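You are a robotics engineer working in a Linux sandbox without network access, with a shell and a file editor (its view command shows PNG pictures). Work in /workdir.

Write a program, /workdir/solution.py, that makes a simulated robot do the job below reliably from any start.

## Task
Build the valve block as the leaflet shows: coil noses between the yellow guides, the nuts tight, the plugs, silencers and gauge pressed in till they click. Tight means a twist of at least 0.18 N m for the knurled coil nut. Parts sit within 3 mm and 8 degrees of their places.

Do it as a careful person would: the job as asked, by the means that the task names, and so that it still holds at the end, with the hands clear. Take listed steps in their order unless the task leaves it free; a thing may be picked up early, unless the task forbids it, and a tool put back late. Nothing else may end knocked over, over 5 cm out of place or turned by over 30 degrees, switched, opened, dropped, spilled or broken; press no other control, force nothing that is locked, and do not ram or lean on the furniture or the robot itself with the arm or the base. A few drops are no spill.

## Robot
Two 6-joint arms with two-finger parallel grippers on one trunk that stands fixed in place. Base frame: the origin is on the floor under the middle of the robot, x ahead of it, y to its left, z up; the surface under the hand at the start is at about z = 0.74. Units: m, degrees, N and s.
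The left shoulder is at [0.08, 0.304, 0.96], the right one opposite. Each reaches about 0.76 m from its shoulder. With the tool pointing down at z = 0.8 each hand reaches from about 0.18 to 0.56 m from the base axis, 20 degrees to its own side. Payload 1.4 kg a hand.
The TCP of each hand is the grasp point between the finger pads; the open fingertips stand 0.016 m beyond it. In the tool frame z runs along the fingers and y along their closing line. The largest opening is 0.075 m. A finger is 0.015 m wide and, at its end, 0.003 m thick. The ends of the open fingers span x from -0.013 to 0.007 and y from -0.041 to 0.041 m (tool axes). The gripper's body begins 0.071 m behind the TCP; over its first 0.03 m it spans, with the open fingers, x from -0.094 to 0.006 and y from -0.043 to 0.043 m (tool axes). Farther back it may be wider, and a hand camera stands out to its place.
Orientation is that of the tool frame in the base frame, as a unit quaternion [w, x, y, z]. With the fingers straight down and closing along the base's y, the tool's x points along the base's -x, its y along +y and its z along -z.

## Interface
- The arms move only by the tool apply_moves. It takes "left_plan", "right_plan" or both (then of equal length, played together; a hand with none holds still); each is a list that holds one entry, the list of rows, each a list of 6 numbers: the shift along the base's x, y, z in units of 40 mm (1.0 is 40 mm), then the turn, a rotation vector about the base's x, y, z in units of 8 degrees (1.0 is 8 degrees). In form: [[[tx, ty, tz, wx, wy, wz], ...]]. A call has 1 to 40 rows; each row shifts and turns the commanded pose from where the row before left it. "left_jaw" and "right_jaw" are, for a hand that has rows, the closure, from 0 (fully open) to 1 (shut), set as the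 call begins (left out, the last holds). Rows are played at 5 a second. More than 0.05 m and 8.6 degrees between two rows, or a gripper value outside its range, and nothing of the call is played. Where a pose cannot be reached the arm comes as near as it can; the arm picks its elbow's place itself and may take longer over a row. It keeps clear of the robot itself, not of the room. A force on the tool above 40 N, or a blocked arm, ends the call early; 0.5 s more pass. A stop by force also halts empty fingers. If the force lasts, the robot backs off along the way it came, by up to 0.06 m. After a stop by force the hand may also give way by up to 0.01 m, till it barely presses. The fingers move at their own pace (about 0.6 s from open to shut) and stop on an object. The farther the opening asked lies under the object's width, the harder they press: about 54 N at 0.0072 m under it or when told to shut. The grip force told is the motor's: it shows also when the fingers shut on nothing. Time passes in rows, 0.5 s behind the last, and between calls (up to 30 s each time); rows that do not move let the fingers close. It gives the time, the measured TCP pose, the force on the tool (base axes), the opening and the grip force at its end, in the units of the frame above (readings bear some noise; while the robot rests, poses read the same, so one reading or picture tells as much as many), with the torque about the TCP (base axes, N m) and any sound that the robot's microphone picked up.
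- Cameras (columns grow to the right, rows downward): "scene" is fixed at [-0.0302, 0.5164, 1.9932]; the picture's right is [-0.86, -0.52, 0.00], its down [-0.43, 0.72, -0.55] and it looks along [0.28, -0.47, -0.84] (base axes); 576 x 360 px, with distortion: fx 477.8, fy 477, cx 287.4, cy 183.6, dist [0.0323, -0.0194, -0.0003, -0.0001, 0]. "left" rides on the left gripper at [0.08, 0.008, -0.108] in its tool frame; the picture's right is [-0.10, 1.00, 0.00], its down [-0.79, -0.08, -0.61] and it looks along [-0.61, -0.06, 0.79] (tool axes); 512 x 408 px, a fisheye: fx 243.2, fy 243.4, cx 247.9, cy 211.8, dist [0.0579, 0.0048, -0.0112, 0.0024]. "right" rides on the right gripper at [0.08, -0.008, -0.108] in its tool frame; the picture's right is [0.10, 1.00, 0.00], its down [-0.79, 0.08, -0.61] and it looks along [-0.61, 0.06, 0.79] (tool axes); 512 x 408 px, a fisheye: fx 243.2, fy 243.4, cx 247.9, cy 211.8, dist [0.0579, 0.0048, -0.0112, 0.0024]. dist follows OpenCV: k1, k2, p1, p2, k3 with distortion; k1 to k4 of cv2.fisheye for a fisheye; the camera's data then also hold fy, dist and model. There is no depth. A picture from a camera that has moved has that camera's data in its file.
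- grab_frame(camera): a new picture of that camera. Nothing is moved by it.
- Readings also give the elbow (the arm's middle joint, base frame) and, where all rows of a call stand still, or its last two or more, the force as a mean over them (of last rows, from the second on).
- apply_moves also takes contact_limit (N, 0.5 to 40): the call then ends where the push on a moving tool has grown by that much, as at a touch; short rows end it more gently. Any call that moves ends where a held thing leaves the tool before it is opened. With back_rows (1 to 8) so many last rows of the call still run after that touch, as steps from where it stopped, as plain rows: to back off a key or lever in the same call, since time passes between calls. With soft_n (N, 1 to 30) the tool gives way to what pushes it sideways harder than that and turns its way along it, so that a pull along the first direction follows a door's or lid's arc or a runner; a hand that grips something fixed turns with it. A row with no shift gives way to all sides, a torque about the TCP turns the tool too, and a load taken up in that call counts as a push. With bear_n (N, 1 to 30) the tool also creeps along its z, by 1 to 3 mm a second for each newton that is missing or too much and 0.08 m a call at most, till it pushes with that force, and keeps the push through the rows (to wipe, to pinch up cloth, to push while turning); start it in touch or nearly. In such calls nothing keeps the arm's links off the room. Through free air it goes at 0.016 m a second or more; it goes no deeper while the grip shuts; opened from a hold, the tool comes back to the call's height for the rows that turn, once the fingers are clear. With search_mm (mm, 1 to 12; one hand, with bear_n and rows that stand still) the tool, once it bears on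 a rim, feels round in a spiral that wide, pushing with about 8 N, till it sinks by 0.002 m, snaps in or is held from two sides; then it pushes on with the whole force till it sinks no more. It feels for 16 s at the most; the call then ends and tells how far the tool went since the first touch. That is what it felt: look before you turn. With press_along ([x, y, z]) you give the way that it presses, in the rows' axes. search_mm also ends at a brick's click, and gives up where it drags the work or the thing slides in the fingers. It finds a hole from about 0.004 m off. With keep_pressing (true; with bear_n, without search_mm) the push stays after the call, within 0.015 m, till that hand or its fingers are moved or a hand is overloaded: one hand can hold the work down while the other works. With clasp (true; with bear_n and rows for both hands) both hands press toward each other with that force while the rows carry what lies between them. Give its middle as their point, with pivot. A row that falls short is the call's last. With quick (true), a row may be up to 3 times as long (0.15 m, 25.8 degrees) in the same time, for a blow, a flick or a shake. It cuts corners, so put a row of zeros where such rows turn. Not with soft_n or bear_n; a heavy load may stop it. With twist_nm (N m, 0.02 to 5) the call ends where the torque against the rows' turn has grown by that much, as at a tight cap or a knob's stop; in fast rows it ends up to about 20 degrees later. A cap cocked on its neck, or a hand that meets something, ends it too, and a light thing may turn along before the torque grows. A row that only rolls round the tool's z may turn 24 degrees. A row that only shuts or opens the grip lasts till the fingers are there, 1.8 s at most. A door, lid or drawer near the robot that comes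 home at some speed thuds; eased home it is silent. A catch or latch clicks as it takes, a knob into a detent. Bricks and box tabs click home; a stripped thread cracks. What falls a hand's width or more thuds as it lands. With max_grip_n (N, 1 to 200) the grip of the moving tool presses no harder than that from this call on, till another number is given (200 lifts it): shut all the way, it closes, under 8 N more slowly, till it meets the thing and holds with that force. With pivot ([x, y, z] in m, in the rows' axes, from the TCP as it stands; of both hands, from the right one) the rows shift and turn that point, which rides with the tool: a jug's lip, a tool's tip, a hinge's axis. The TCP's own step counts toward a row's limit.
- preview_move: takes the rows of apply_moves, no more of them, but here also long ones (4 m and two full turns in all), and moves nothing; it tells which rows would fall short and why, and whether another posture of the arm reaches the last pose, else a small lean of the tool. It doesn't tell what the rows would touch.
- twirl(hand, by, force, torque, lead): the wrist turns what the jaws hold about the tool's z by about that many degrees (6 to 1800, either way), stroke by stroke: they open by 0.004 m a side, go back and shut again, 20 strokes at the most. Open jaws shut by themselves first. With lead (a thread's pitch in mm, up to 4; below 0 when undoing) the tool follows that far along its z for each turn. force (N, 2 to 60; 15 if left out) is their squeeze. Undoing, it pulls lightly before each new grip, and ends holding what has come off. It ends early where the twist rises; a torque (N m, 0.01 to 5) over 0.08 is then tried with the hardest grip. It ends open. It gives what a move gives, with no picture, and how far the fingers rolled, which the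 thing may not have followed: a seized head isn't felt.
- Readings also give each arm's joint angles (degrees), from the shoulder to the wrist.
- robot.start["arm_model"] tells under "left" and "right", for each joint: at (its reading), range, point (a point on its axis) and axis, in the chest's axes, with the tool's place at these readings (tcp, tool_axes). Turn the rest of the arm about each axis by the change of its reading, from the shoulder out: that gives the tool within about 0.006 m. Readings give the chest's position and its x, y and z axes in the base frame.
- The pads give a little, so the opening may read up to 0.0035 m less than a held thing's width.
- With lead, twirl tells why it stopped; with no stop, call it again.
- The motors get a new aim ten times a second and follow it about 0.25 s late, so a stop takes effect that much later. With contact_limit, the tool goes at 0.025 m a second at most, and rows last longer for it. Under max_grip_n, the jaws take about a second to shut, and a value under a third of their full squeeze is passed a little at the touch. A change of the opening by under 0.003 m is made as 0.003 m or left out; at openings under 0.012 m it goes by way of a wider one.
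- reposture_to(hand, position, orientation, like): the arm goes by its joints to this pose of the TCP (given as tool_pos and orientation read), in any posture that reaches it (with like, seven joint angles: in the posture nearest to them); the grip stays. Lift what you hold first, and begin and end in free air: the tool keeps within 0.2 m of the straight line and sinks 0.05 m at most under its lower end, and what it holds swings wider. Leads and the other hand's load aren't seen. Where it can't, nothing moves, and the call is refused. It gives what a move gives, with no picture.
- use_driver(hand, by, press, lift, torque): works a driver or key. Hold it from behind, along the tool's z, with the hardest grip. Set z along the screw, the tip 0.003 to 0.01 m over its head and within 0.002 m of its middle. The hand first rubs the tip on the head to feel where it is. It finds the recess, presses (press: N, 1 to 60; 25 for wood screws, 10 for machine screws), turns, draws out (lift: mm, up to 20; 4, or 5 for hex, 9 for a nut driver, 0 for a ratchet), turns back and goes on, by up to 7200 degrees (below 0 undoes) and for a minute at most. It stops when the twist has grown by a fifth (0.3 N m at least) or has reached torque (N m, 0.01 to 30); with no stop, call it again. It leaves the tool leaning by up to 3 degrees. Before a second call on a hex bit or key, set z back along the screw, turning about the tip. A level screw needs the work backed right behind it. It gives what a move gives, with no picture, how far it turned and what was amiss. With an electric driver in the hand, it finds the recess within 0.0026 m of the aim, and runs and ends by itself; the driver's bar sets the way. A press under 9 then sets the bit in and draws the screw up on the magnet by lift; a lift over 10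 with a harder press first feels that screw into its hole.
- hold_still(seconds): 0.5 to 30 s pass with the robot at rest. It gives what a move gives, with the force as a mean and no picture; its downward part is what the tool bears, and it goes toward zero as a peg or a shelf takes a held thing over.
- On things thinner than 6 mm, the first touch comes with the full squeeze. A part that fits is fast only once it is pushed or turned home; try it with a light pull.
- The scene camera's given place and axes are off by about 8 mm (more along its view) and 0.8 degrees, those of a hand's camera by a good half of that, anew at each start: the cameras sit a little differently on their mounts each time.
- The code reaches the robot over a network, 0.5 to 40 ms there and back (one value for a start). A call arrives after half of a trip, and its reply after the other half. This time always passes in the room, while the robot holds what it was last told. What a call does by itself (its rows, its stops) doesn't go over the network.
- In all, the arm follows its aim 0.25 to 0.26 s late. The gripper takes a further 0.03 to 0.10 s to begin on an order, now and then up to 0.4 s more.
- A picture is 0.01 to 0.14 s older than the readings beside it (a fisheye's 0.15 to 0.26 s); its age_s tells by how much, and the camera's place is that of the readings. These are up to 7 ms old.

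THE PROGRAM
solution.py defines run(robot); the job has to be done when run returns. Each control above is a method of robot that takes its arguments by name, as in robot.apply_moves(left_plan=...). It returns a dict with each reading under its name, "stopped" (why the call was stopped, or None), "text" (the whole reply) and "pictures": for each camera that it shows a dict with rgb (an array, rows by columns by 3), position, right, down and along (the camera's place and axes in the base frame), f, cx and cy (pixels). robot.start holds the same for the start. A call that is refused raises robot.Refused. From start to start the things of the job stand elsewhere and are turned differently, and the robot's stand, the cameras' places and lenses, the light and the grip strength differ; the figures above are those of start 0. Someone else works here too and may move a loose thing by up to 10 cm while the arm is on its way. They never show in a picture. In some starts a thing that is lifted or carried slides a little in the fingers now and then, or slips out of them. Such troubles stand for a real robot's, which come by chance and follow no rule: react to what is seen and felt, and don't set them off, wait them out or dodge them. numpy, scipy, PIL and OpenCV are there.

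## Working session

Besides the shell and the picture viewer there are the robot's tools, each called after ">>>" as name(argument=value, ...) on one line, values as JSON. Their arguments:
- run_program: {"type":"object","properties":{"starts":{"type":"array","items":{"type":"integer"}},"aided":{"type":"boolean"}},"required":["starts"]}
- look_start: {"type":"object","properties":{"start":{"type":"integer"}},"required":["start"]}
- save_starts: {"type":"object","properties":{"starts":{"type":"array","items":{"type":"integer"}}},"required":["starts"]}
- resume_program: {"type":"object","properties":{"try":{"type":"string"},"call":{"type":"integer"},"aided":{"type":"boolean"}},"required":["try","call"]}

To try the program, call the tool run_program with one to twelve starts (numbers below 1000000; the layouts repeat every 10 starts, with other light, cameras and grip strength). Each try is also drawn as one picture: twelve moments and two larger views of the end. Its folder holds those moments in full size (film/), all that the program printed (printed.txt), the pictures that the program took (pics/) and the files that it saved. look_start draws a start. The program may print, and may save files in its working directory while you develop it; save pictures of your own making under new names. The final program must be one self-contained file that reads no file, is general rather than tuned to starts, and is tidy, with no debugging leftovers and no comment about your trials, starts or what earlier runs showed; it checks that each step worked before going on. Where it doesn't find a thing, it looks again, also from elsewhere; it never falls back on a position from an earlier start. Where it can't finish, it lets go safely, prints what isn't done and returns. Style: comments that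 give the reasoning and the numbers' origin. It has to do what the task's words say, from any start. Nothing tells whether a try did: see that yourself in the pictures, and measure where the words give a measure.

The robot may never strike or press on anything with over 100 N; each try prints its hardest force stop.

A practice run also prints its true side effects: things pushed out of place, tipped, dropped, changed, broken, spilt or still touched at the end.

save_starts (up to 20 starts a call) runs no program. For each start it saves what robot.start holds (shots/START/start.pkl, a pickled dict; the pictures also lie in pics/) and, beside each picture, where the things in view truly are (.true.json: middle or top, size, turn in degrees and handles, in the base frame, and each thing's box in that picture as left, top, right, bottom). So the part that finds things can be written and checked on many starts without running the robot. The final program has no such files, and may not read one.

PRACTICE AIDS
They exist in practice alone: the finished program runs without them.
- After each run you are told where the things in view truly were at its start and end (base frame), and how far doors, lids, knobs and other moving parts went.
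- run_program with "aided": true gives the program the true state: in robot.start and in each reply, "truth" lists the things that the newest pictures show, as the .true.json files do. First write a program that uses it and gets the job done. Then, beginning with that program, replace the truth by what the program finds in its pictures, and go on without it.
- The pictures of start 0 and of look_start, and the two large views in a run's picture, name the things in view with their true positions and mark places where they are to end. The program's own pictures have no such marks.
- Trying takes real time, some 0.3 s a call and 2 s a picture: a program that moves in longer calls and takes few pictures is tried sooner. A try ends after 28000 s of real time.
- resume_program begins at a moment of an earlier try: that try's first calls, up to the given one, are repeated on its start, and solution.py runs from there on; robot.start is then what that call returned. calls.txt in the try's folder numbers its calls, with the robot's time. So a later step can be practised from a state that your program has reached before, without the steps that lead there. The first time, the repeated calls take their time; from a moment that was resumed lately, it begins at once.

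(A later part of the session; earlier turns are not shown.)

View /workdir/dev/m.png

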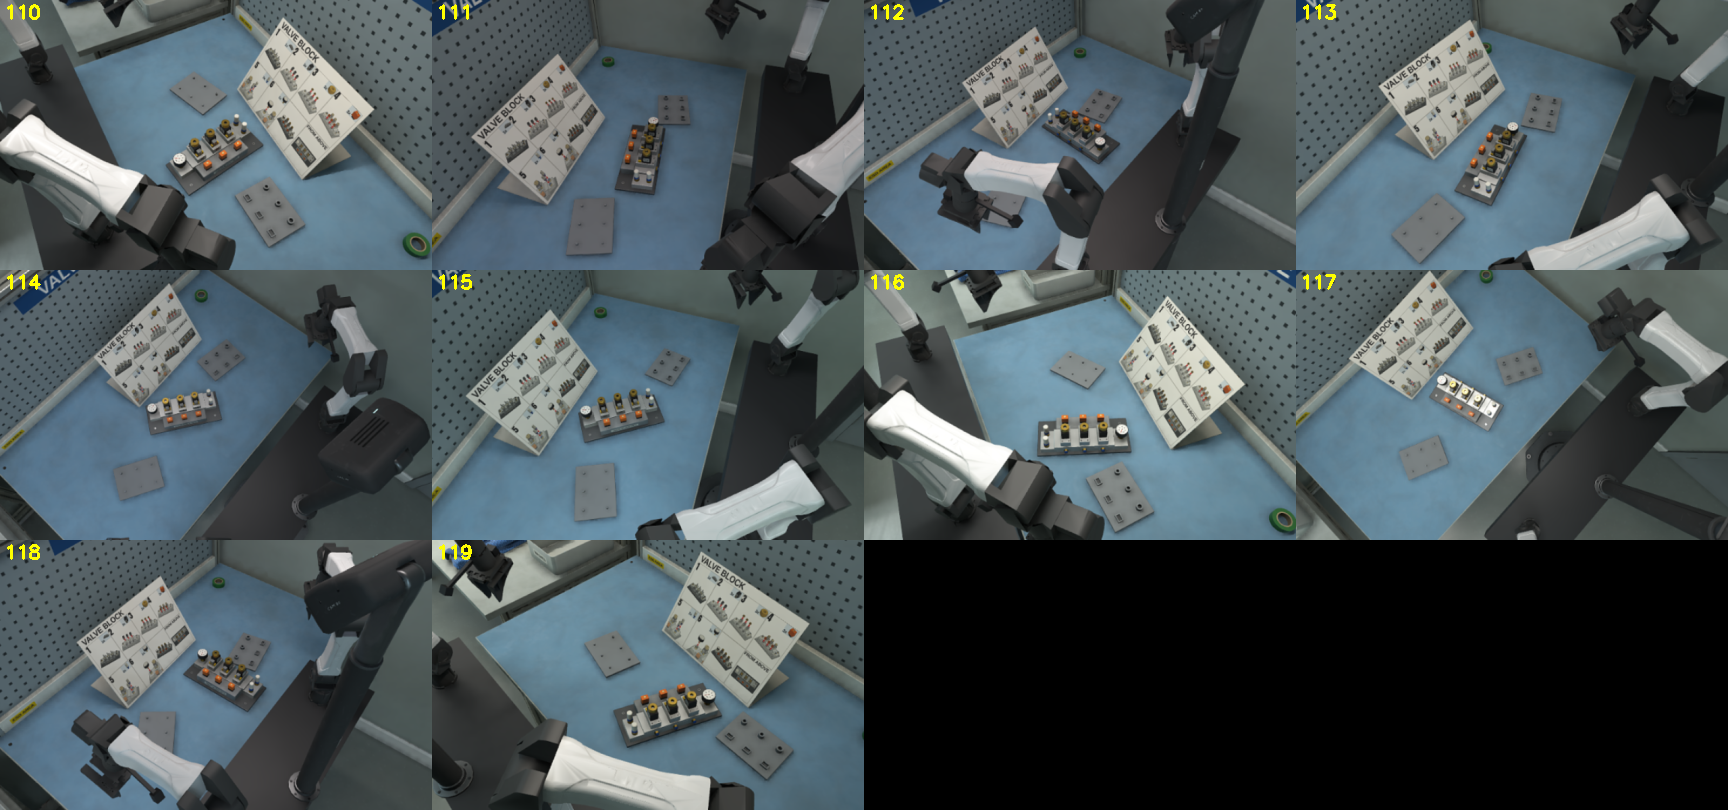

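View /workdir/runs/035_start114/film.png

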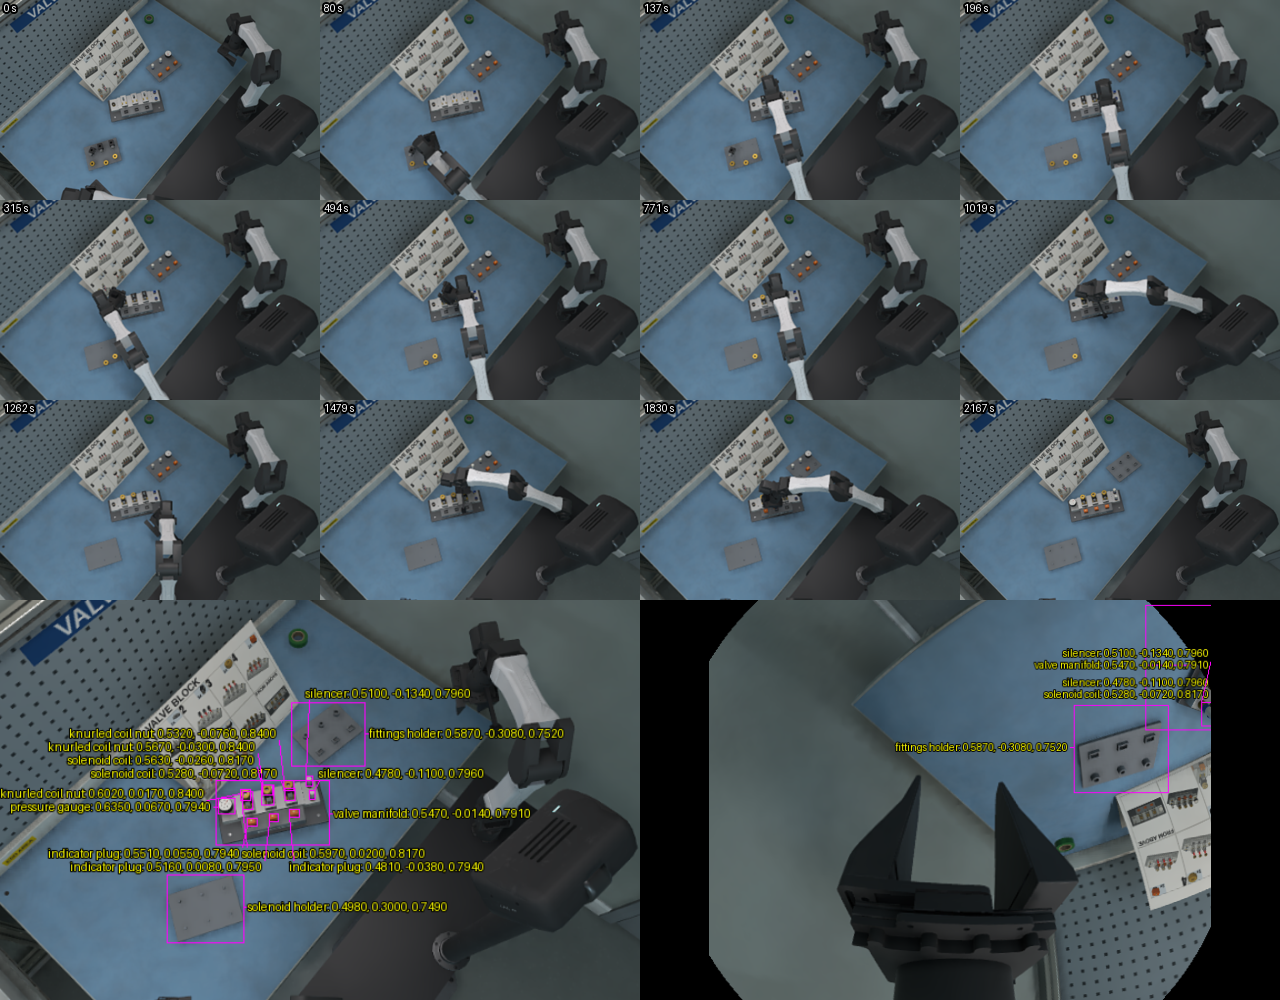

